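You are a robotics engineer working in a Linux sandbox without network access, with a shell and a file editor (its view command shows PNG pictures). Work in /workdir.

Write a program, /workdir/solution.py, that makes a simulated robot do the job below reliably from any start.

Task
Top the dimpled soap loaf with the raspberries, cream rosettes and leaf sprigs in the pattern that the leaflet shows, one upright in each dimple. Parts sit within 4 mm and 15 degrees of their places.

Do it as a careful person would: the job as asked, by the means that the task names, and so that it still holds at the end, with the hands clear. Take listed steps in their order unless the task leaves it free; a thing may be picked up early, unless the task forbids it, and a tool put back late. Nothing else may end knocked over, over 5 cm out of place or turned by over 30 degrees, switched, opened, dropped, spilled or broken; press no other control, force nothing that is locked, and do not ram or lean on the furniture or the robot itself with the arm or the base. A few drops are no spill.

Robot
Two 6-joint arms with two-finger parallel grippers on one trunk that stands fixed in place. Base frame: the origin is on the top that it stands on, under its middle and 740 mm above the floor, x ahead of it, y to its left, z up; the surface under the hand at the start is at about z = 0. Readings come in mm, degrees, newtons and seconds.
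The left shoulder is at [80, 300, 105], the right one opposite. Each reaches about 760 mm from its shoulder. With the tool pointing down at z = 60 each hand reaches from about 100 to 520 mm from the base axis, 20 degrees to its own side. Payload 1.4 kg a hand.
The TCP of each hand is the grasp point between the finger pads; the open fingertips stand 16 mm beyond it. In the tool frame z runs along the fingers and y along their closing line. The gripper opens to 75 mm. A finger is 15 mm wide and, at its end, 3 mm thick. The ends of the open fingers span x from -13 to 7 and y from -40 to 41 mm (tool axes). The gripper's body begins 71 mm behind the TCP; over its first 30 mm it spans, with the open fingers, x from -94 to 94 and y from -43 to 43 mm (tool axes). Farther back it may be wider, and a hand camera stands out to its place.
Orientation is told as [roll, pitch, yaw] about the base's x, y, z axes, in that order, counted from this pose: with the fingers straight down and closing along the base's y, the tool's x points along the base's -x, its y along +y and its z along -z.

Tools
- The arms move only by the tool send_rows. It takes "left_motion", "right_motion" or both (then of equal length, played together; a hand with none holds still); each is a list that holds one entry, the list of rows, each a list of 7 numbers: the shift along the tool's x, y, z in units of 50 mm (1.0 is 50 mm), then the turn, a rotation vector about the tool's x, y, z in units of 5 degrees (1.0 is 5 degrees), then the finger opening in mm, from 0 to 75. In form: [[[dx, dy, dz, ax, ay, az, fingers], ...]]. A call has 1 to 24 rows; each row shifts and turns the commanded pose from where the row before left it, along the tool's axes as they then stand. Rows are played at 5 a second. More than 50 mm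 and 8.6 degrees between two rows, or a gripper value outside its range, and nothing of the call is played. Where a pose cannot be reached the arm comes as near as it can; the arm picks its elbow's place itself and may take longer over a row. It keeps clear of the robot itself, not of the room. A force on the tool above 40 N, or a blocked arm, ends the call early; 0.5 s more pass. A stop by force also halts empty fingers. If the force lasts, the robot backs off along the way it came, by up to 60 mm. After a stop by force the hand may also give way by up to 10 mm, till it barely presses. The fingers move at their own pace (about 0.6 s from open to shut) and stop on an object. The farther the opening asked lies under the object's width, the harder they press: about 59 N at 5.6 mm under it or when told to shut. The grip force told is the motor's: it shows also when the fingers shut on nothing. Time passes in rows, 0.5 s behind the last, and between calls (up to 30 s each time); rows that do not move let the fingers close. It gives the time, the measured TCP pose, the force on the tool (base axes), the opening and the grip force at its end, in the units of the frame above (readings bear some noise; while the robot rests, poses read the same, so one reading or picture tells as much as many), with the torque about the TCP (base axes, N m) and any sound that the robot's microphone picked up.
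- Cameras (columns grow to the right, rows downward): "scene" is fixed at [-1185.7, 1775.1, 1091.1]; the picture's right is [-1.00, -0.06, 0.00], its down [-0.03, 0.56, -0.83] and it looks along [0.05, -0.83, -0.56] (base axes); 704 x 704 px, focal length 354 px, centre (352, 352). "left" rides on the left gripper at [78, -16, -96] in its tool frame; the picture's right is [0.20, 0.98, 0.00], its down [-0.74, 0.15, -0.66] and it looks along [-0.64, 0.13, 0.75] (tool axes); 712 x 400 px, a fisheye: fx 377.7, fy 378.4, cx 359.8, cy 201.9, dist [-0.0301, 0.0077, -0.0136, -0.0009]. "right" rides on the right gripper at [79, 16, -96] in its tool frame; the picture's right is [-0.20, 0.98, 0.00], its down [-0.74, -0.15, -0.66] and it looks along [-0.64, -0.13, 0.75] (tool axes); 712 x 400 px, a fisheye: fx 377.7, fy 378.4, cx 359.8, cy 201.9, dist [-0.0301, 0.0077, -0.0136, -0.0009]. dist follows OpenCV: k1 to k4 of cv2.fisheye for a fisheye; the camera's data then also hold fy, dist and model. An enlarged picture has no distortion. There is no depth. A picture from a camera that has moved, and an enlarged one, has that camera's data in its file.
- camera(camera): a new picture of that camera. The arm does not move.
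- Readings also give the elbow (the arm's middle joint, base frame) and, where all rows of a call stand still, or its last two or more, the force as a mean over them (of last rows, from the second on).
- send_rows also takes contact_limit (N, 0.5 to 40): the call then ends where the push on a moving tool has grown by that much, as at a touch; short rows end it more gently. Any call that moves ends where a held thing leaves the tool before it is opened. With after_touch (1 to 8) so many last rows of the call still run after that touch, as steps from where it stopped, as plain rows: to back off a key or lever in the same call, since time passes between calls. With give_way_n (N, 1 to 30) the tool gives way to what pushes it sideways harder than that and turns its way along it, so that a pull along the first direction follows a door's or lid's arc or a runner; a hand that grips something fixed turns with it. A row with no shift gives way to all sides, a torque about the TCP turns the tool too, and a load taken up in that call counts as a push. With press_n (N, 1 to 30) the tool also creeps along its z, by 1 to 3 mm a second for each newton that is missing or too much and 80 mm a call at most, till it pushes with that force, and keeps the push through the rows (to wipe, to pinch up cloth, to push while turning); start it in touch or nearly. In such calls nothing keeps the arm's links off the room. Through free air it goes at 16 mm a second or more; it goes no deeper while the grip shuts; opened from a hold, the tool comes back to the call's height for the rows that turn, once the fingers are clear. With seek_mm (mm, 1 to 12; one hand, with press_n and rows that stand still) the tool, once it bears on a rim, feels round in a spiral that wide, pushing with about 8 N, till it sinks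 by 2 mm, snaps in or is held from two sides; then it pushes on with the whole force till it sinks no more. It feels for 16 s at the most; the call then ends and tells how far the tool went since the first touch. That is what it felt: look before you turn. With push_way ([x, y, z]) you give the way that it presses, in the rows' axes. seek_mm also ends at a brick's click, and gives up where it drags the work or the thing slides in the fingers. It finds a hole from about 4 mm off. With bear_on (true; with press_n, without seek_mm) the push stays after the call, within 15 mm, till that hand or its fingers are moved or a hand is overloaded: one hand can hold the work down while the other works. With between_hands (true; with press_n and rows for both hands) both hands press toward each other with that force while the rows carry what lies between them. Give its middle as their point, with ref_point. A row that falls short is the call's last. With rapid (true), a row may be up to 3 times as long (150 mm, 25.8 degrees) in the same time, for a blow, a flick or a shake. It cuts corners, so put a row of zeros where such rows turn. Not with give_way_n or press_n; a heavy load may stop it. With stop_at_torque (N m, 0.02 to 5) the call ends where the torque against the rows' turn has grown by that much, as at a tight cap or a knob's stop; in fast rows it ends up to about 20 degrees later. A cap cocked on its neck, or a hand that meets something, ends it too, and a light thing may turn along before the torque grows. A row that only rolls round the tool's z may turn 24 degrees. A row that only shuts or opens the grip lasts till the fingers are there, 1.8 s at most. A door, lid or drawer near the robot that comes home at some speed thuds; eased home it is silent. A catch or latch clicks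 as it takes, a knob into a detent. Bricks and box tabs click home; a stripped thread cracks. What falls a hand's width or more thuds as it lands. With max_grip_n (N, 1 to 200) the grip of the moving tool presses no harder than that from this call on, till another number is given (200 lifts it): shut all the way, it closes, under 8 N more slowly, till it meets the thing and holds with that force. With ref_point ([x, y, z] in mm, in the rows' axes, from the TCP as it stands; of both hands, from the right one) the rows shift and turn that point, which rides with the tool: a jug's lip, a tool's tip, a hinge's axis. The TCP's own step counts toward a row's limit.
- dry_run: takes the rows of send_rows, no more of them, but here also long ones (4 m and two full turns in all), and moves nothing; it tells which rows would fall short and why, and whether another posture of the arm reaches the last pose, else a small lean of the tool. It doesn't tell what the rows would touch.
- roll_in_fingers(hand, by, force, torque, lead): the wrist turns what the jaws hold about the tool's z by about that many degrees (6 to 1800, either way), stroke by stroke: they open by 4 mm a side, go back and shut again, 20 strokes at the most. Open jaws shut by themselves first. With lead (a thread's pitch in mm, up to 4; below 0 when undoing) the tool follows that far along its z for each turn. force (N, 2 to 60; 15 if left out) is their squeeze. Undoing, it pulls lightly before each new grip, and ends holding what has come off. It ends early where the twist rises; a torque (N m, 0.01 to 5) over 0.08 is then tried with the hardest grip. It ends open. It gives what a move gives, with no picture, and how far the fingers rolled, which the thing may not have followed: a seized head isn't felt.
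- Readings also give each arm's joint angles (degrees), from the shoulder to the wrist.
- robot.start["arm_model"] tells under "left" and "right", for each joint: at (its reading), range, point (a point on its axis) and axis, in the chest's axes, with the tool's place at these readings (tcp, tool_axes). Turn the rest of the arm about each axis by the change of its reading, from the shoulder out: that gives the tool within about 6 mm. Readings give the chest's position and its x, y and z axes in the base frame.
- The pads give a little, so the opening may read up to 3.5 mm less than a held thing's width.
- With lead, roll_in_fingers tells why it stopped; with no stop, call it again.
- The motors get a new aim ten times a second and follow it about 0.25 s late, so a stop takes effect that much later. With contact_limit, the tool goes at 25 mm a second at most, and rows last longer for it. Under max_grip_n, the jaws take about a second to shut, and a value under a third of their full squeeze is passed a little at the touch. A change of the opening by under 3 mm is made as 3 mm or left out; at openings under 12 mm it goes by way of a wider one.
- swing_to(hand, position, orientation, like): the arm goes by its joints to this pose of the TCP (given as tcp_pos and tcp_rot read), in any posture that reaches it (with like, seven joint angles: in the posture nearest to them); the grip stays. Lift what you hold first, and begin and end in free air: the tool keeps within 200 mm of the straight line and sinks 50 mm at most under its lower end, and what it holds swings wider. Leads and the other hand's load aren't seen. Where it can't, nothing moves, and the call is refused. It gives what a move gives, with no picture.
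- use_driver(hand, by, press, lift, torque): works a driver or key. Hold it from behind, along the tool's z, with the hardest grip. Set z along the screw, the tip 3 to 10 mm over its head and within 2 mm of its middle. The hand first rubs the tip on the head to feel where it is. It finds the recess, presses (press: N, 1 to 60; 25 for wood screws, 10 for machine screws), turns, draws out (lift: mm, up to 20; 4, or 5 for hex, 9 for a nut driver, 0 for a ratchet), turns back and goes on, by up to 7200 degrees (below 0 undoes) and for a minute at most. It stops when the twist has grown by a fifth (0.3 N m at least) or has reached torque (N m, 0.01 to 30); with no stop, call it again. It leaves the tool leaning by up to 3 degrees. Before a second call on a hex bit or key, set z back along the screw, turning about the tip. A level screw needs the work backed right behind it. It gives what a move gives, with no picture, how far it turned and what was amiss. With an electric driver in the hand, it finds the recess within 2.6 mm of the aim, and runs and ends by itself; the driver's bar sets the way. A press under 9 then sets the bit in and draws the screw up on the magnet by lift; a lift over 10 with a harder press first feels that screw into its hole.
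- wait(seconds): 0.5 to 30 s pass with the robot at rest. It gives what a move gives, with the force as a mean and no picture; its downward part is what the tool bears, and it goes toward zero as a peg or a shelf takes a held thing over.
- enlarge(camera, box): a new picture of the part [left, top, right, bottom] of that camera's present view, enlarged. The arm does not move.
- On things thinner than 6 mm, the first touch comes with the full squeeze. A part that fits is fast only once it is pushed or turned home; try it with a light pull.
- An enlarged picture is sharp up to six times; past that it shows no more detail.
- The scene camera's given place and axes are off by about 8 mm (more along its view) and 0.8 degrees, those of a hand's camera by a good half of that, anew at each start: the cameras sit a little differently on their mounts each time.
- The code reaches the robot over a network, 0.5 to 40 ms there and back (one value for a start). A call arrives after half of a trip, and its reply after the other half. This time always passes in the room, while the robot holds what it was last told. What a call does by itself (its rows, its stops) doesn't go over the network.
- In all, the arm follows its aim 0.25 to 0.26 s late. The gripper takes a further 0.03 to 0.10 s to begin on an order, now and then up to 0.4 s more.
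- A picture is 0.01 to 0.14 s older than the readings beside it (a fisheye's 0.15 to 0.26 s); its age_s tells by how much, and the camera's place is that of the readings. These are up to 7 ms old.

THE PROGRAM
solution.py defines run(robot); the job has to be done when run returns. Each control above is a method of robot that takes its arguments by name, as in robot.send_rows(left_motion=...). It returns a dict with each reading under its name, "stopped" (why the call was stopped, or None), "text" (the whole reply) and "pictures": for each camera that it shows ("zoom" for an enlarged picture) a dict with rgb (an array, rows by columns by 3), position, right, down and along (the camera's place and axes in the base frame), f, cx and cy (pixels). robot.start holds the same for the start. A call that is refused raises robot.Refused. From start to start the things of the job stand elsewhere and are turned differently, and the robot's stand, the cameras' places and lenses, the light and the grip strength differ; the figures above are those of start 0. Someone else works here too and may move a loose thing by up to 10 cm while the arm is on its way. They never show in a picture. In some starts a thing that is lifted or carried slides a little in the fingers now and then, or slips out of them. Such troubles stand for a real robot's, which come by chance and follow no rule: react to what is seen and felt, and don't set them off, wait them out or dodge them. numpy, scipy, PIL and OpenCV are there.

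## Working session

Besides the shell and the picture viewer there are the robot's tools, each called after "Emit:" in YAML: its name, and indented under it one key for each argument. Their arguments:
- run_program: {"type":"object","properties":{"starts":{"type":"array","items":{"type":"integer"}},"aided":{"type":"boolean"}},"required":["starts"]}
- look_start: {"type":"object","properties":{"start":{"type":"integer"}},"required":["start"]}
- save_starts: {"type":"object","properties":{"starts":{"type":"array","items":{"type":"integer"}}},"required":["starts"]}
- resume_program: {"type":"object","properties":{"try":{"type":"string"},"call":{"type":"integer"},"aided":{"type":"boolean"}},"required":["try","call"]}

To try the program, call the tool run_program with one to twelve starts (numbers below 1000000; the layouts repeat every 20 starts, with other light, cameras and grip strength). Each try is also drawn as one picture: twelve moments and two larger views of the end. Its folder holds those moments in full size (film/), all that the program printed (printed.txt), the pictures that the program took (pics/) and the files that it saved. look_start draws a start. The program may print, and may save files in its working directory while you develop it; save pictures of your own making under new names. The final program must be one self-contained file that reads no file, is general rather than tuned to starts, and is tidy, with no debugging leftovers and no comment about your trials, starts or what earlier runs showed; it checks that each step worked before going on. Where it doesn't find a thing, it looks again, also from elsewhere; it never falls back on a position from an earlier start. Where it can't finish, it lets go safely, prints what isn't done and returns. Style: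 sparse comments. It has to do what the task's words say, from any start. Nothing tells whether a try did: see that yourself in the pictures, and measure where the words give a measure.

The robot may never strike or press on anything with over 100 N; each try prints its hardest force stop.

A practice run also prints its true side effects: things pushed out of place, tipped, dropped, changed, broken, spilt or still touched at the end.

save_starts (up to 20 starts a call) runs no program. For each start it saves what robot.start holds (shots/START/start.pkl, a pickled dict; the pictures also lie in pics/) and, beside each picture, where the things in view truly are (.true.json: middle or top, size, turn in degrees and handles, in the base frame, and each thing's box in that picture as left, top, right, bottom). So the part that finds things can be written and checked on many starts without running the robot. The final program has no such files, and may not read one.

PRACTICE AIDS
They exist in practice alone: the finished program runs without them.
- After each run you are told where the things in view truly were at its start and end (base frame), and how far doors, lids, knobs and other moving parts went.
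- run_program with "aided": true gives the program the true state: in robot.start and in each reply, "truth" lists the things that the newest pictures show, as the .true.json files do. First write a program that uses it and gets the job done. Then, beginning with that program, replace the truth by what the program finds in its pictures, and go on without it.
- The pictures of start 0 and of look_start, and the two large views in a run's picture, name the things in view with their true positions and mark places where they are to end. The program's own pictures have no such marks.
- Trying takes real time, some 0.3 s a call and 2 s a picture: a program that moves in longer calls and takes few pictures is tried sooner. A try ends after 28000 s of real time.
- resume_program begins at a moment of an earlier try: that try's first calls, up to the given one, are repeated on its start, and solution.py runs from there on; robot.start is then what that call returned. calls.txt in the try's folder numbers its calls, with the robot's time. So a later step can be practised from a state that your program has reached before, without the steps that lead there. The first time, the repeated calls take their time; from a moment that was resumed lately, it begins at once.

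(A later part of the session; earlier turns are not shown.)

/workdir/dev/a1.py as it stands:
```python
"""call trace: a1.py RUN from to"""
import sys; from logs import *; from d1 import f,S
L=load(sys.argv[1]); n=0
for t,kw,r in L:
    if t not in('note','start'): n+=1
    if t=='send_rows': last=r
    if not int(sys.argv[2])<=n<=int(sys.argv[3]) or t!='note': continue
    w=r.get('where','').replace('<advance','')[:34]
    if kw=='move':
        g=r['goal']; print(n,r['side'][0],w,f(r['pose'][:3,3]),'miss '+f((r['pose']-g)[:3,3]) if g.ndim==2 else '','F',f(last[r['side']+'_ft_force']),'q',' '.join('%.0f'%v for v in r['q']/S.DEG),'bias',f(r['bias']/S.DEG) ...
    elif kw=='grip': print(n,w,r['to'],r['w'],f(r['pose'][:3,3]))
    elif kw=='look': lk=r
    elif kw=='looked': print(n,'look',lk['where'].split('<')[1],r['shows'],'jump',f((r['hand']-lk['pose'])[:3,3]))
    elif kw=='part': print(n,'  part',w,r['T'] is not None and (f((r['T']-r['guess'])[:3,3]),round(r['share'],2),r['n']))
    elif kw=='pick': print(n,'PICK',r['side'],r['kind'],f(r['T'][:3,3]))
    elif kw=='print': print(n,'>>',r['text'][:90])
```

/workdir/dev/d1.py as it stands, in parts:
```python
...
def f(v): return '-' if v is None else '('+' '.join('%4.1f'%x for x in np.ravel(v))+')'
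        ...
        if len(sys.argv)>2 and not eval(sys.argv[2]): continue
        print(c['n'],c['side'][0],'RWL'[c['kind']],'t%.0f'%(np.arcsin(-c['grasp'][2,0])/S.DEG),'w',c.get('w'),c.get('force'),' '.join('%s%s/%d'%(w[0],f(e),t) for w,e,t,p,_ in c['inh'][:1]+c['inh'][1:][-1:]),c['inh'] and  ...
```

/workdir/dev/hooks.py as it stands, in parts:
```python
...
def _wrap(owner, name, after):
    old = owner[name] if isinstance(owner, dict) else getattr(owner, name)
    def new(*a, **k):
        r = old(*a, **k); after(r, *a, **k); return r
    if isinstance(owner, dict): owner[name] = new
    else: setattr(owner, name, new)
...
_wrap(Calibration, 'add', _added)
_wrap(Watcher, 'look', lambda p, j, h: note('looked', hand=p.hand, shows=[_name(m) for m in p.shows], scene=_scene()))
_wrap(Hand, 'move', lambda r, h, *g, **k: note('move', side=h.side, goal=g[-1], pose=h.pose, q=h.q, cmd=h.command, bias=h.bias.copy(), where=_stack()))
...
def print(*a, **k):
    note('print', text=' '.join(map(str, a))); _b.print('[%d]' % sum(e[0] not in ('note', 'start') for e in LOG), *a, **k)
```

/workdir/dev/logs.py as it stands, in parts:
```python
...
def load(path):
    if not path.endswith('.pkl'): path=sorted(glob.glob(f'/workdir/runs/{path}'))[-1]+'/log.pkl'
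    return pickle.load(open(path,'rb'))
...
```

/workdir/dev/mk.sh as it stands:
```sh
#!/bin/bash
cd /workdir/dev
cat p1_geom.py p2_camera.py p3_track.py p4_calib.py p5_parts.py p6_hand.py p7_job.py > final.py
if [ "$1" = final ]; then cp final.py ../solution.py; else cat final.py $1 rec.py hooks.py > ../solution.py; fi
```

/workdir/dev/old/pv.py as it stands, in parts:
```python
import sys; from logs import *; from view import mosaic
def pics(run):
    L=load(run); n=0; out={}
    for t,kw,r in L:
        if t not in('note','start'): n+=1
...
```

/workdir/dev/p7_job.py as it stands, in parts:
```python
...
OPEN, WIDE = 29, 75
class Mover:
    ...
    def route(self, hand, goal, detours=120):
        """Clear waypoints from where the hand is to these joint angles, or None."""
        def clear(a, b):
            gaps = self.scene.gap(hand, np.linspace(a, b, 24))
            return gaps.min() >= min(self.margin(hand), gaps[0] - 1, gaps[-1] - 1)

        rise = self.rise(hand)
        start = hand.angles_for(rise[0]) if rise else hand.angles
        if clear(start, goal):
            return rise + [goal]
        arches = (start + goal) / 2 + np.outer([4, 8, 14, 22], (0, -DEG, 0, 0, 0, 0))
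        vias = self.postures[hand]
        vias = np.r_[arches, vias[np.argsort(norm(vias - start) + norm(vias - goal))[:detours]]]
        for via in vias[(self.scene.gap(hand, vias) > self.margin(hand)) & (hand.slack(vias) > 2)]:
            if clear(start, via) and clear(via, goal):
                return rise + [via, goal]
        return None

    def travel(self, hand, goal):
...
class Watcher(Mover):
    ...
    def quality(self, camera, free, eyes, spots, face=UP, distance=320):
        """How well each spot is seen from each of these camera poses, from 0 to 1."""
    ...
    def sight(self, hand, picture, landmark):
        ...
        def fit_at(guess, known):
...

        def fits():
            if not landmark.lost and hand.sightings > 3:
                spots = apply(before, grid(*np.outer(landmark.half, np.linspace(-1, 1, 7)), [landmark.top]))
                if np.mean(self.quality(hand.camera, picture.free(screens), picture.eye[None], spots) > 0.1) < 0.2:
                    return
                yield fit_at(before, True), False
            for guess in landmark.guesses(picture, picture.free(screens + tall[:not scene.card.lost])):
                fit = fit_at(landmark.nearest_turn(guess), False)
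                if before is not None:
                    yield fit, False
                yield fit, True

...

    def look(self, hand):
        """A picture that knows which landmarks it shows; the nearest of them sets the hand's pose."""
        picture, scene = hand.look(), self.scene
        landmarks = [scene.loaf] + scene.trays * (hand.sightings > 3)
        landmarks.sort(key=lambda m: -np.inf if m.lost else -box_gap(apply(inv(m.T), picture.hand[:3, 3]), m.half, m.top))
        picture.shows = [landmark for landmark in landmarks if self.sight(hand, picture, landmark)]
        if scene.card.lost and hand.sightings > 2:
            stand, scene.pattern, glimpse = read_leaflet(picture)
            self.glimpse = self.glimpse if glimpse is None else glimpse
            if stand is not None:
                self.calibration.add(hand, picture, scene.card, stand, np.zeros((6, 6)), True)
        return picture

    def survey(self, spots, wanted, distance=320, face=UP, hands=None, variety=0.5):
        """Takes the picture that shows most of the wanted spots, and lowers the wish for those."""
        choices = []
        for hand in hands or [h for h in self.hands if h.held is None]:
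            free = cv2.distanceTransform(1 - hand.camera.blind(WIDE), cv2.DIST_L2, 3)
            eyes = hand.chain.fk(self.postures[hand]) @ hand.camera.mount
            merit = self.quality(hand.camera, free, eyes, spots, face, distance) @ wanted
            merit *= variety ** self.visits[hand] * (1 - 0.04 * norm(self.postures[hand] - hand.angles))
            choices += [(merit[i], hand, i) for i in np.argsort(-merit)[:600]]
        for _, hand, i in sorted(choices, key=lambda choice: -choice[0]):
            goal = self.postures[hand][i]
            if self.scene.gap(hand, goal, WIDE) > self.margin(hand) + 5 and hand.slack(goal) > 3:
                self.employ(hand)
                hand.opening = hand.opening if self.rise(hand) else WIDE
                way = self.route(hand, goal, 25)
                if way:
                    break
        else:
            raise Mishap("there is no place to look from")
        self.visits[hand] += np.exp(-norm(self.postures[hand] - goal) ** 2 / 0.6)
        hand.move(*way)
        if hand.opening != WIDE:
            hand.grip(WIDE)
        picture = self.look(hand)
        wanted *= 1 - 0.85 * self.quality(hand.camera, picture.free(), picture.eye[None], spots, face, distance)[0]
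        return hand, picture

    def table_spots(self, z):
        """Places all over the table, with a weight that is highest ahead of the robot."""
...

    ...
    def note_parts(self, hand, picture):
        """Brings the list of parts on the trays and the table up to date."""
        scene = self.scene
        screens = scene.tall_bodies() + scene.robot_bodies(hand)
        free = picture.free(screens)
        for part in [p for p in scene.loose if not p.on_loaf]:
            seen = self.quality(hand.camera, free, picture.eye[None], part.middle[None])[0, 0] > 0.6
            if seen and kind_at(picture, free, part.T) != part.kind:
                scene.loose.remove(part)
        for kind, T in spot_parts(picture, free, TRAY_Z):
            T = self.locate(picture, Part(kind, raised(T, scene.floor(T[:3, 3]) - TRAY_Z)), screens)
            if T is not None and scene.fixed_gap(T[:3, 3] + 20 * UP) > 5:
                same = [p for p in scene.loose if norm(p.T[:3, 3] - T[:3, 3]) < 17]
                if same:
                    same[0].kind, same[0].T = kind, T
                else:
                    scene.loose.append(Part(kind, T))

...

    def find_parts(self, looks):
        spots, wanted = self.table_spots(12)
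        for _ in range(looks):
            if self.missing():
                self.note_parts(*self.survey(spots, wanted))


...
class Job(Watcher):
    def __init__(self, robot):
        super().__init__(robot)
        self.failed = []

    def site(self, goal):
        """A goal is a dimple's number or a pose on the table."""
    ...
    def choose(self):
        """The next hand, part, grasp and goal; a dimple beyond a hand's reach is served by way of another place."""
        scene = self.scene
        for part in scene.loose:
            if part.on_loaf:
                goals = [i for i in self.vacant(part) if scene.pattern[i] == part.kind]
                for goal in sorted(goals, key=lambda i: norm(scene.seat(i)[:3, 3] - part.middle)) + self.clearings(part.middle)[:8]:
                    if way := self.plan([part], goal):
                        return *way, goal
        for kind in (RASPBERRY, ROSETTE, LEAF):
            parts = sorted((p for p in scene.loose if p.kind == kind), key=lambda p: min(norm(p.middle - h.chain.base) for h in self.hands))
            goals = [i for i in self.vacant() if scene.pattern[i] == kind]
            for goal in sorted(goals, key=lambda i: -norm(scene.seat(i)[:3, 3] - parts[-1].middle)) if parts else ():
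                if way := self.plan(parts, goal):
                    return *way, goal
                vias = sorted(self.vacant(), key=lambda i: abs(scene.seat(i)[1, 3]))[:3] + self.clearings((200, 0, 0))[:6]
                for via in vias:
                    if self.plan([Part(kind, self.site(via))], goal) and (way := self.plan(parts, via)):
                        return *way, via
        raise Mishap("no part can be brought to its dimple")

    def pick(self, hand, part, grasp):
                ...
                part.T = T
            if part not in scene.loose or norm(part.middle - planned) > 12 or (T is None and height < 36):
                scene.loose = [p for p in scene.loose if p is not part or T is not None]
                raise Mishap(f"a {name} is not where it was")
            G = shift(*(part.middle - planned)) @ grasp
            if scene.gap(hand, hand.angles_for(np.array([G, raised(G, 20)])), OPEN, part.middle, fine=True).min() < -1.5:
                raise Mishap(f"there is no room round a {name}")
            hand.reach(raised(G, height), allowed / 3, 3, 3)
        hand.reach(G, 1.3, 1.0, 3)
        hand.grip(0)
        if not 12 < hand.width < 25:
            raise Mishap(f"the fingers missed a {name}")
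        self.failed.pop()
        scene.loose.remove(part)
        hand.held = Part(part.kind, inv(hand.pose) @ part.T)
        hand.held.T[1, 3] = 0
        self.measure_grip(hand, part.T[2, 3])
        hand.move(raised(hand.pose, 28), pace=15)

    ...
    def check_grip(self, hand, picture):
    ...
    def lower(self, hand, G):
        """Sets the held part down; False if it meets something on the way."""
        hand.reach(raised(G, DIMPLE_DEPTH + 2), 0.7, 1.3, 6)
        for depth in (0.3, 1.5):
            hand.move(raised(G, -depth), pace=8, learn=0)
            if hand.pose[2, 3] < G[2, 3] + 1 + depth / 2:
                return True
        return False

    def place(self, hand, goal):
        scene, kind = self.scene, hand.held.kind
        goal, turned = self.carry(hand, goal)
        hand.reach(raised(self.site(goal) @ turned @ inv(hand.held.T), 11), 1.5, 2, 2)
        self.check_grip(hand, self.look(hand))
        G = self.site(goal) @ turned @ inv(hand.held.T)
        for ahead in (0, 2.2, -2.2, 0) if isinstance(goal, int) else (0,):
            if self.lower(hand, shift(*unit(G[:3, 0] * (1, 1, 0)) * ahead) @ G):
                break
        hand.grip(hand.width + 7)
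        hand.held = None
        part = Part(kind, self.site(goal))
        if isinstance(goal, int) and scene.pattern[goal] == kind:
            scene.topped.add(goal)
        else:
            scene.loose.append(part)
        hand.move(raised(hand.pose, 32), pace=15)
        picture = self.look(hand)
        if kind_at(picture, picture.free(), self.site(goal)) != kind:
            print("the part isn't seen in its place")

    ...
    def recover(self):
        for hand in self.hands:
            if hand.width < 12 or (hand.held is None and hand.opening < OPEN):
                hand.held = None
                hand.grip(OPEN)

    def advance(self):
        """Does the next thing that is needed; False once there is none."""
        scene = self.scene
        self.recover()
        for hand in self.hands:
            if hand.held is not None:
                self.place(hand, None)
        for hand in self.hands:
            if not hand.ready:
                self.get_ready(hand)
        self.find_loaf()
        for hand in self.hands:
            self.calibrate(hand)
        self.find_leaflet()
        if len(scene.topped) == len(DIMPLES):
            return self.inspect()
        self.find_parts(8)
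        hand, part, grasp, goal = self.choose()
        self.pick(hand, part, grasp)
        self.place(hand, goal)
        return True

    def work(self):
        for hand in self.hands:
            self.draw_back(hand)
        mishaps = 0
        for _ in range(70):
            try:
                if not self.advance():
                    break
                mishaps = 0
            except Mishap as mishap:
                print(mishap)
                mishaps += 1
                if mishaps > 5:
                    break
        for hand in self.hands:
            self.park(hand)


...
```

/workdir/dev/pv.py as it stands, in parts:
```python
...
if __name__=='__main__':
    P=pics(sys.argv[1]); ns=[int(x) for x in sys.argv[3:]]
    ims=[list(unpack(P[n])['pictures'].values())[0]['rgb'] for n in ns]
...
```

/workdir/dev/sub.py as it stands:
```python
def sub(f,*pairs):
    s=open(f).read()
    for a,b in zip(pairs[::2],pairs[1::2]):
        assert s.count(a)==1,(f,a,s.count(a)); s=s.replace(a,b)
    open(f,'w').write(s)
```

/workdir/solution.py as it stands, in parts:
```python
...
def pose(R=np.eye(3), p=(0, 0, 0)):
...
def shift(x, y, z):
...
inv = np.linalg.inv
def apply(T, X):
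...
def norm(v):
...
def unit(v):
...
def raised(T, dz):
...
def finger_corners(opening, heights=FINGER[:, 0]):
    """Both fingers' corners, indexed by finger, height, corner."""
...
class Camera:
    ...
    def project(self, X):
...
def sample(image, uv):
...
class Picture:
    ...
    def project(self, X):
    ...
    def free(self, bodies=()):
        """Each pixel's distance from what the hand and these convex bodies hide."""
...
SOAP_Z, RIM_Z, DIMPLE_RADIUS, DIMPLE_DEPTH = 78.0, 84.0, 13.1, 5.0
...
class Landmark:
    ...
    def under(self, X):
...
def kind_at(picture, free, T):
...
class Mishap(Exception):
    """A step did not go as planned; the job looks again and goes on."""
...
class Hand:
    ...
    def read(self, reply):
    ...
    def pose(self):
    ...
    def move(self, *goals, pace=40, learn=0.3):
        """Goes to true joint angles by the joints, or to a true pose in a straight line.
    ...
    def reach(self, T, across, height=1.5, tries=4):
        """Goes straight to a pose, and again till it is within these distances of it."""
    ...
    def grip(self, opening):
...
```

```bash
cd /workdir/dev; python pv.py 012_start2 f 299 301 306 310; python - <<'E'
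from d1 import *
import collections
for path in sorted(glob.glob('/workdir/runs/012_start*')):
    L=load(path+'/log.pkl'); s=''
    for t,kw,r in L:
        if t=='note' and kw=='pick': s+=' '
        if t=='note' and kw=='look': w=r['where'].split('<')[1]
        if t=='note' and kw=='looked' and w in('pick','measure_grip'): s+='y' if any('tray' in x for x in r['shows']) else '-'
    print(s)
E
```

```text
 yyy yyy yyy yyy yyy yyy yyy yyy y-- yyy yy- yyy yy- yyy yyy yyy yyy   yyy
 yyy yyy yyy yyy yyy yyy yyy yyy yyy yyy yyy yy- yyy -yy yyy -yy yyy - y - yy yy- - -y yyy -y-  yy- -y- -  yy-
 yyy yyy yyy yyy yyy yyy yyy yyy yyy yyy yy- yy- yy- yyy yy- yyy yy -- yyy y -- y-
 yy- yy- yy- yy- yy- yy-Traceback (most recent call last):
  File "/workdir/dev/pv.py", line 10, in <module>
    ims=[list(unpack(P[n])['pictures'].values())[0]['rgb'] for n in ns]
                     ~^^^
KeyError: 310
```

View /workdir/pics/v.png

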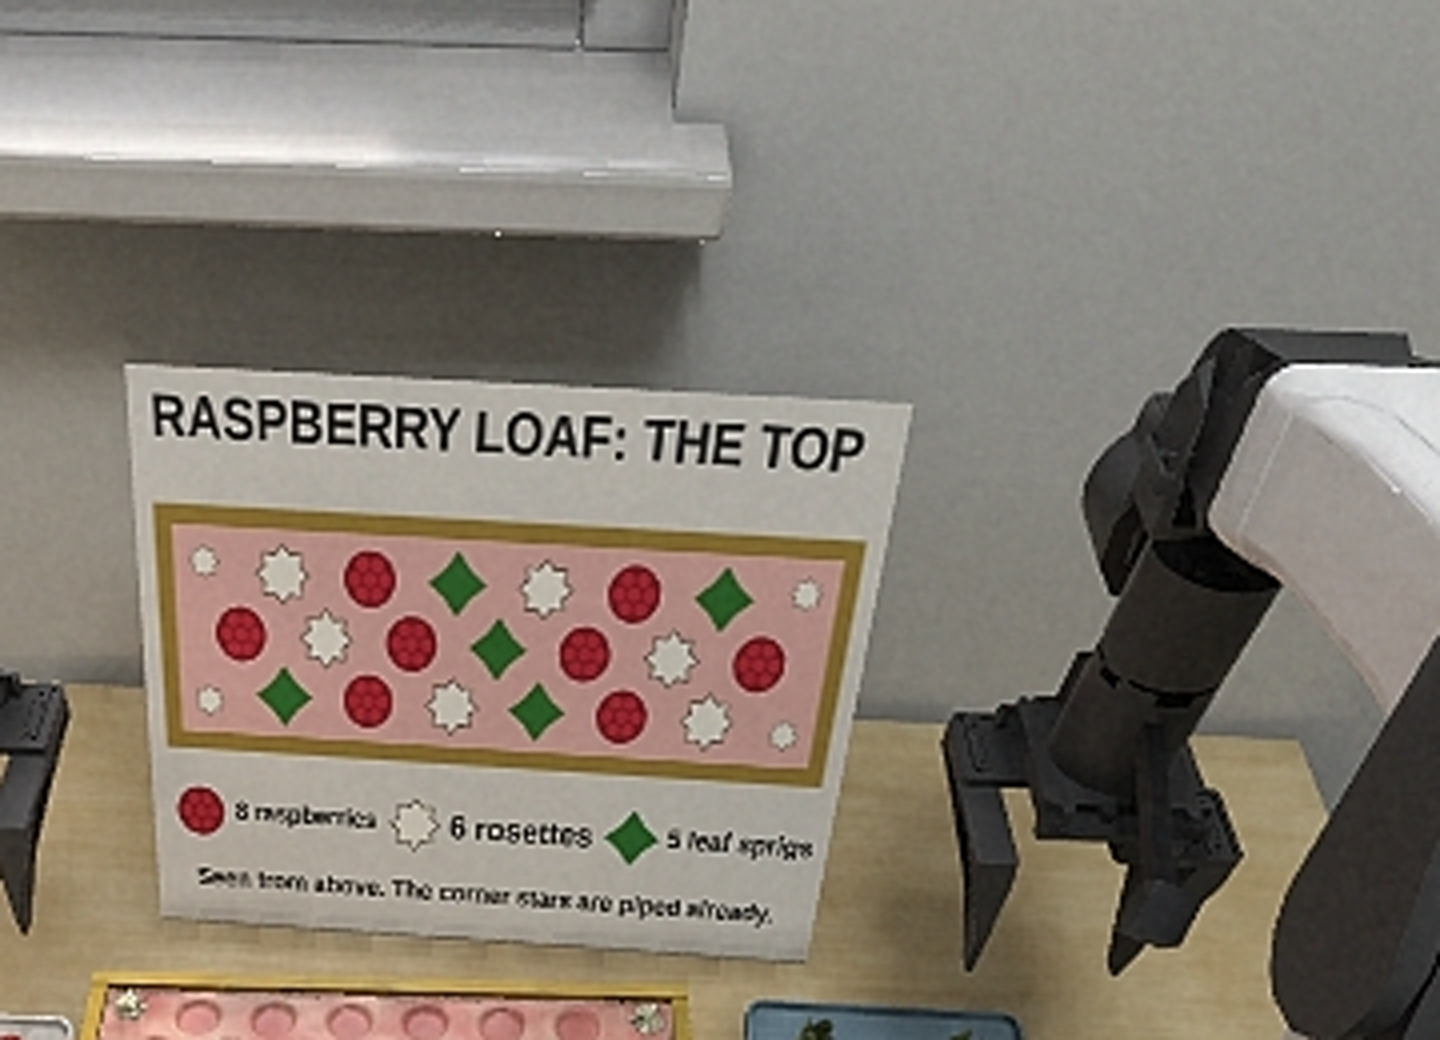

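```bash
cd /workdir/dev; python - <<'E'
from sub import sub
sub('pv.py',"ns=[int(x) for x in sys.argv[3:]]","ns=[min(P,key=lambda n:abs(n-int(x))) for x in sys.argv[3:]]")
E
python pv.py 012_start2 f 299 301 306 310; python a1.py 012_start5 625 680 | grep -v "survey\|park" | cut -c1-130 | grep -v "reach<\|lower"
```

```text
625 r travel<carry<place (407.2 -188.9 117.8)  F ( 1.2  0.2  2.0) q 15 4 87 66 -14 -31 bias ( 0.1  0.0  0.1 -0.0  0.2  0.2)
626 look carry ['tray1', 'loaf'] jump ( 0.2  0.8 -1.5)
626   part check_grip<carry<place ('(-0.2 -0.3 -0.1)', np.float64(0.86), 51)
628 look place ['tray1'] jump (-1.1 -0.3 -0.6)
628   part check_grip<place ('( 0.1  0.0  0.3)', np.float64(0.8), 50)
636 place 25.6 25.6 (405.3 -191.2 83.2)
637 r place (405.9 -190.8 113.7) miss ( 0.6  0.4 -1.5) F (-0.4 -0.6  0.3) q 14 5 87 67 -15 -32 bias ( 0.2  0.2 -0.0 -0.2  0.2  0.3
638 look place ['tray1', 'loaf'] jump ( 0.8  0.0  0.9)
639 recover 29 28.6 (406.6 -190.6 116.7)
639 PICK right 2 (556.9 -228.7  4.0)
640 r travel<pick (556.8 -228.9 114.4)  F ( 6.8  0.5  2.3) q 8 53 12 98 -6 -20 bias ( 0.2  0.3 -0.2 -0.1  0.2  0.3)
641 look pick [] jump ( 0.0  0.0  0.0)
641   part locate<pick False
641 >> a leaf sprig is not where it was
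649 PICK right 2 (562.2 -272.3  4.0)
650 r travel<pick (563.2 -272.8 117.4)  F ( 6.2  0.4  2.1) q 4 53 11 98 -3 -10 bias ( 0.4  0.1 -0.1 -0.1  0.3  0.4)
651 look pick [] jump ( 0.0  0.0  0.0)
651   part locate<pick ('(-0.4 -0.0 -0.0)', np.float64(0.63), 60)
653 look pick ['tray1'] jump ( 0.3  0.7  2.4)
653   part locate<pick False
653 >> a leaf sprig is not where it was
653 PICK right 2 (549.5 -235.6  4.0)
654 r travel<pick (548.9 -236.7 98.5)  F (-5.7  0.0 -2.3) q 7 52 17 100 -14 -51 bias ( 0.3  0.2 -0.3  0.1  0.2  0.3)
655 look pick ['tray1'] jump (-0.3 -0.3 -0.4)
655   part locate<pick ('(-0.0 -0.0 -0.0)', np.float64(0.91), 87)
657 look pick ['tray1'] jump ( 0.8  1.1  0.6)
657   part locate<pick ('( 0.0  0.0  0.0)', np.float64(0.92), 86)
663 pick 0 18.9 (551.5 -235.5 14.0)
664 look measure_grip ['tray1'] jump ( 0.5 -0.8  0.5)
664   part locate<measure_grip<pick ('( 1.3  2.0  0.0)', np.float64(0.75), 44)
665 r pick (552.9 -236.2 41.3) miss ( 1.0  0.1 -1.3) F (-0.7 -0.6 -1.2) q 7 47 39 82 -15 -51 bias ( 0.1  0.2 -0.2 -0.1  0.2  0.2)
666 r travel<carry<place (216.2 -96.1 117.1)  F ( 1.0 -0.1  0.6) q 54 -13 102 74 1 0 bias ( 0.2  0.3 -0.1 -0.2  0.2  0.2)
667 look carry ['loaf'] jump (-0.5 -0.3 -3.1)
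667   part check_grip<carry<place ('( 0.1  0.1  0.5)', np.float64(0.86), 42)
670 look place ['tray0'] jump (-0.1  0.4 -1.0)
670   part check_grip<place ('( 0.0  0.1  0.6)', np.float64(0.98), 42)
673 place 25.9 25.8 (216.8 -97.7 83.0)
674 r place (216.2 -98.5 115.2) miss (-0.6 -0.7  0.2) F (-0.6 -0.7 -1.1) q 53 -15 103 73 1 -0 bias ( 0.1  0.3  0.1 -0.3  0.1  0.1)
675 look place ['tray0', 'loaf'] jump (-0.2 -0.7  0.2)
676 recover 29 28.8 (215.9 -99.3 116.2)
676 PICK right 2 (580.3 -270.1  4.0)
677 r travel<pick (579.7 -270.0 125.3)  F (-2.1 -0.1 -1.0) q 3 42 31 81 -5 -10 bias ( 0.1  0.4 -0.1 -0.1  0.1  0.1)
678 look pick [] jump ( 0.0  0.0  0.0)
678   part locate<pick False
680 look pick ['tray1'] jump ( 0.2 -0.5  2.6)
680   part locate<pick ('( 6.7  0.9  0.0)', np.float64(0.94), 85)
```

View /workdir/pics/v.png

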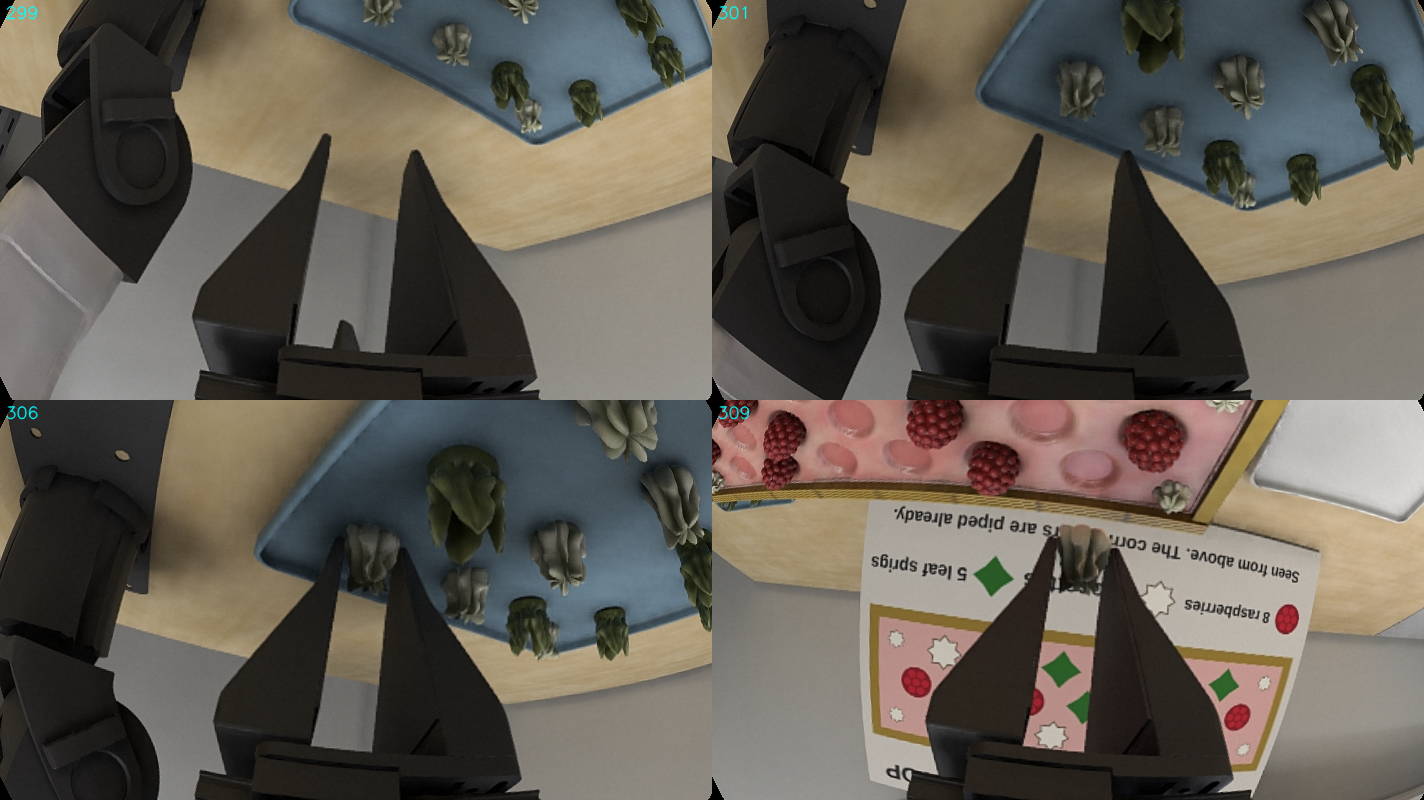

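```bash
cd /workdir/dev; python - <<'E'
from sub import sub
sub('p7_job.py',
'''                if np.mean(self.quality(hand.camera, picture.free(screens), picture.eye[None], spots) > 0.1) < 0.2:
                    return
                yield fit_at(before, True), False
''','''                free = picture.free(screens)
                if np.mean(sample(free, picture.project(spots)) > 3) > 0.15 and norm(spots - picture.eye[:3, 3]).min() < 400:
                    yield fit_at(before, True), False
                if np.mean(self.quality(hand.camera, free, picture.eye[None], spots) > 0.1) < 0.2:
                    return
''',
'''    def look(self, hand):
        """A picture that knows which landmarks it shows; the nearest of them sets the hand's pose."""
        picture, scene = hand.look(), self.scene
        landmarks = [scene.loaf] + scene.trays * (hand.sightings > 3)
''','''    def look(self, hand, at=None):
        """A picture that knows which landmarks it shows; the nearest of them sets the hand's pose.

        When looking at a point on a landmark, only that one counts.
        """
        picture, scene = hand.look(), self.scene
        landmarks = [scene.loaf] + scene.trays * (hand.sightings > 3)
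        landmarks = [m for m in landmarks if at is not None and m.under(at)] or landmarks
''',
'''    def find_parts(self, looks):
        spots, wanted = self.table_spots(12)
        for _ in range(looks):
''','''    def find_parts(self, looks, near=None):
        spots, wanted = self.table_spots(12)
        if near is not None:
            wanted = np.exp(-(norm((spots - near)[:, :2]) / 90) ** 2)
        for _ in range(looks):
''',
'''        self.failed = []
''','''        self.failed, self.dropped = [], None
''',
'''        raise Mishap("no part can be brought to its dimple")
''','''        return None
''',
'''            picture = self.look(hand)
            self.note_parts(hand, picture)
''','''            picture = self.look(hand, planned)
            self.note_parts(hand, picture)
''',
'''        hand.reach(G, 1.3, 1.0, 3)
        hand.grip(0)
''','''        for attempt in range(3):
            if attempt:
                hand.grip(OPEN)
            hand.reach(G, 1.3, 1.0, 3)
            hand.grip(0)
            if hand.pose[2, 3] < G[2, 3] + 2:
                break
''',
'''        picture = self.look(hand)
        T = hand.pose @ hand.held.T
''','''        picture = self.look(hand, hand.pose[:3, 3])
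        T = hand.pose @ hand.held.T
''',
'''            picture = self.look(hand)
            self.check_grip(hand, picture)
''','''            picture = self.look(hand, G[:3, 3])
            self.check_grip(hand, picture)
''',
'''        """Sets the held part down; False if it meets something on the way."""
        hand.reach(raised(G, DIMPLE_DEPTH + 2), 0.7, 1.3, 6)
        for depth in (0.3, 1.5):
            hand.move(raised(G, -depth), pace=8, learn=0)
            if hand.pose[2, 3] < G[2, 3] + 1 + depth / 2:
                return True
        return False
''','''        """Sets the held part down, or as near to that as the fingertips may go."""
        hand.reach(raised(G, DIMPLE_DEPTH + 1.5), 0.7, 1.3, 6)
        if G[2, 3] > 60:
            G = raised(G, max(0, SOAP_Z - apply(G, finger_corners(hand.width, [0]))[..., 2].min()))
        for depth in (0, 1.2):
            hand.move(raised(G, -depth), pace=8, learn=0)
            if hand.pose[2, 3] < G[2, 3] + 1.2:
                return
''',
'''        self.check_grip(hand, self.look(hand))
        G = self.site(goal) @ turned @ inv(hand.held.T)
        for ahead in (0, 2.2, -2.2, 0) if isinstance(goal, int) else (0,):
            if self.lower(hand, shift(*unit(G[:3, 0] * (1, 1, 0)) * ahead) @ G):
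                break
''','''        self.check_grip(hand, self.look(hand, self.site(goal)[:3, 3]))
        self.lower(hand, self.site(goal) @ turned @ inv(hand.held.T))
''',
'''        picture = self.look(hand)
        if kind_at(''','''        picture = self.look(hand, part.middle)
        if kind_at(''',
'''            if hand.width < 12 or (hand.held is None and hand.opening < OPEN):
                hand.held = None
''','''            if hand.width < 12 or (hand.held is None and hand.opening < OPEN):
                self.dropped = self.dropped if hand.held is None else hand.pose[:3, 3]
                hand.held = None
''',
'''        self.find_parts(8)
        hand, part, grasp, goal = self.choose()
''','''        if self.dropped is not None:
            near, self.dropped = self.dropped, None
            self.find_parts(3, near)
        step = self.choose()
        if step is None:
            self.find_parts(8)
            step = self.choose()
        if step is None:
            raise Mishap("no part can be brought to its dimple")
        hand, part, grasp, goal = step
''',
"if mishaps > 5:","if mishaps > 3:")
sub('hooks.py',"_wrap(Watcher, 'look', lambda p, j, h: ","_wrap(Watcher, 'look', lambda p, j, h, *a: ")
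sub('d1.py',"' '.join(('' if ok else 'X')+f(e) for ok,e in c['low'])","' '.join(f(e) for ok,e in c['low'])")
E
./mk.sh; python -c "
import ast;ast.parse(open('/workdir/solution.py').read())"
```

```text
(no output)
```

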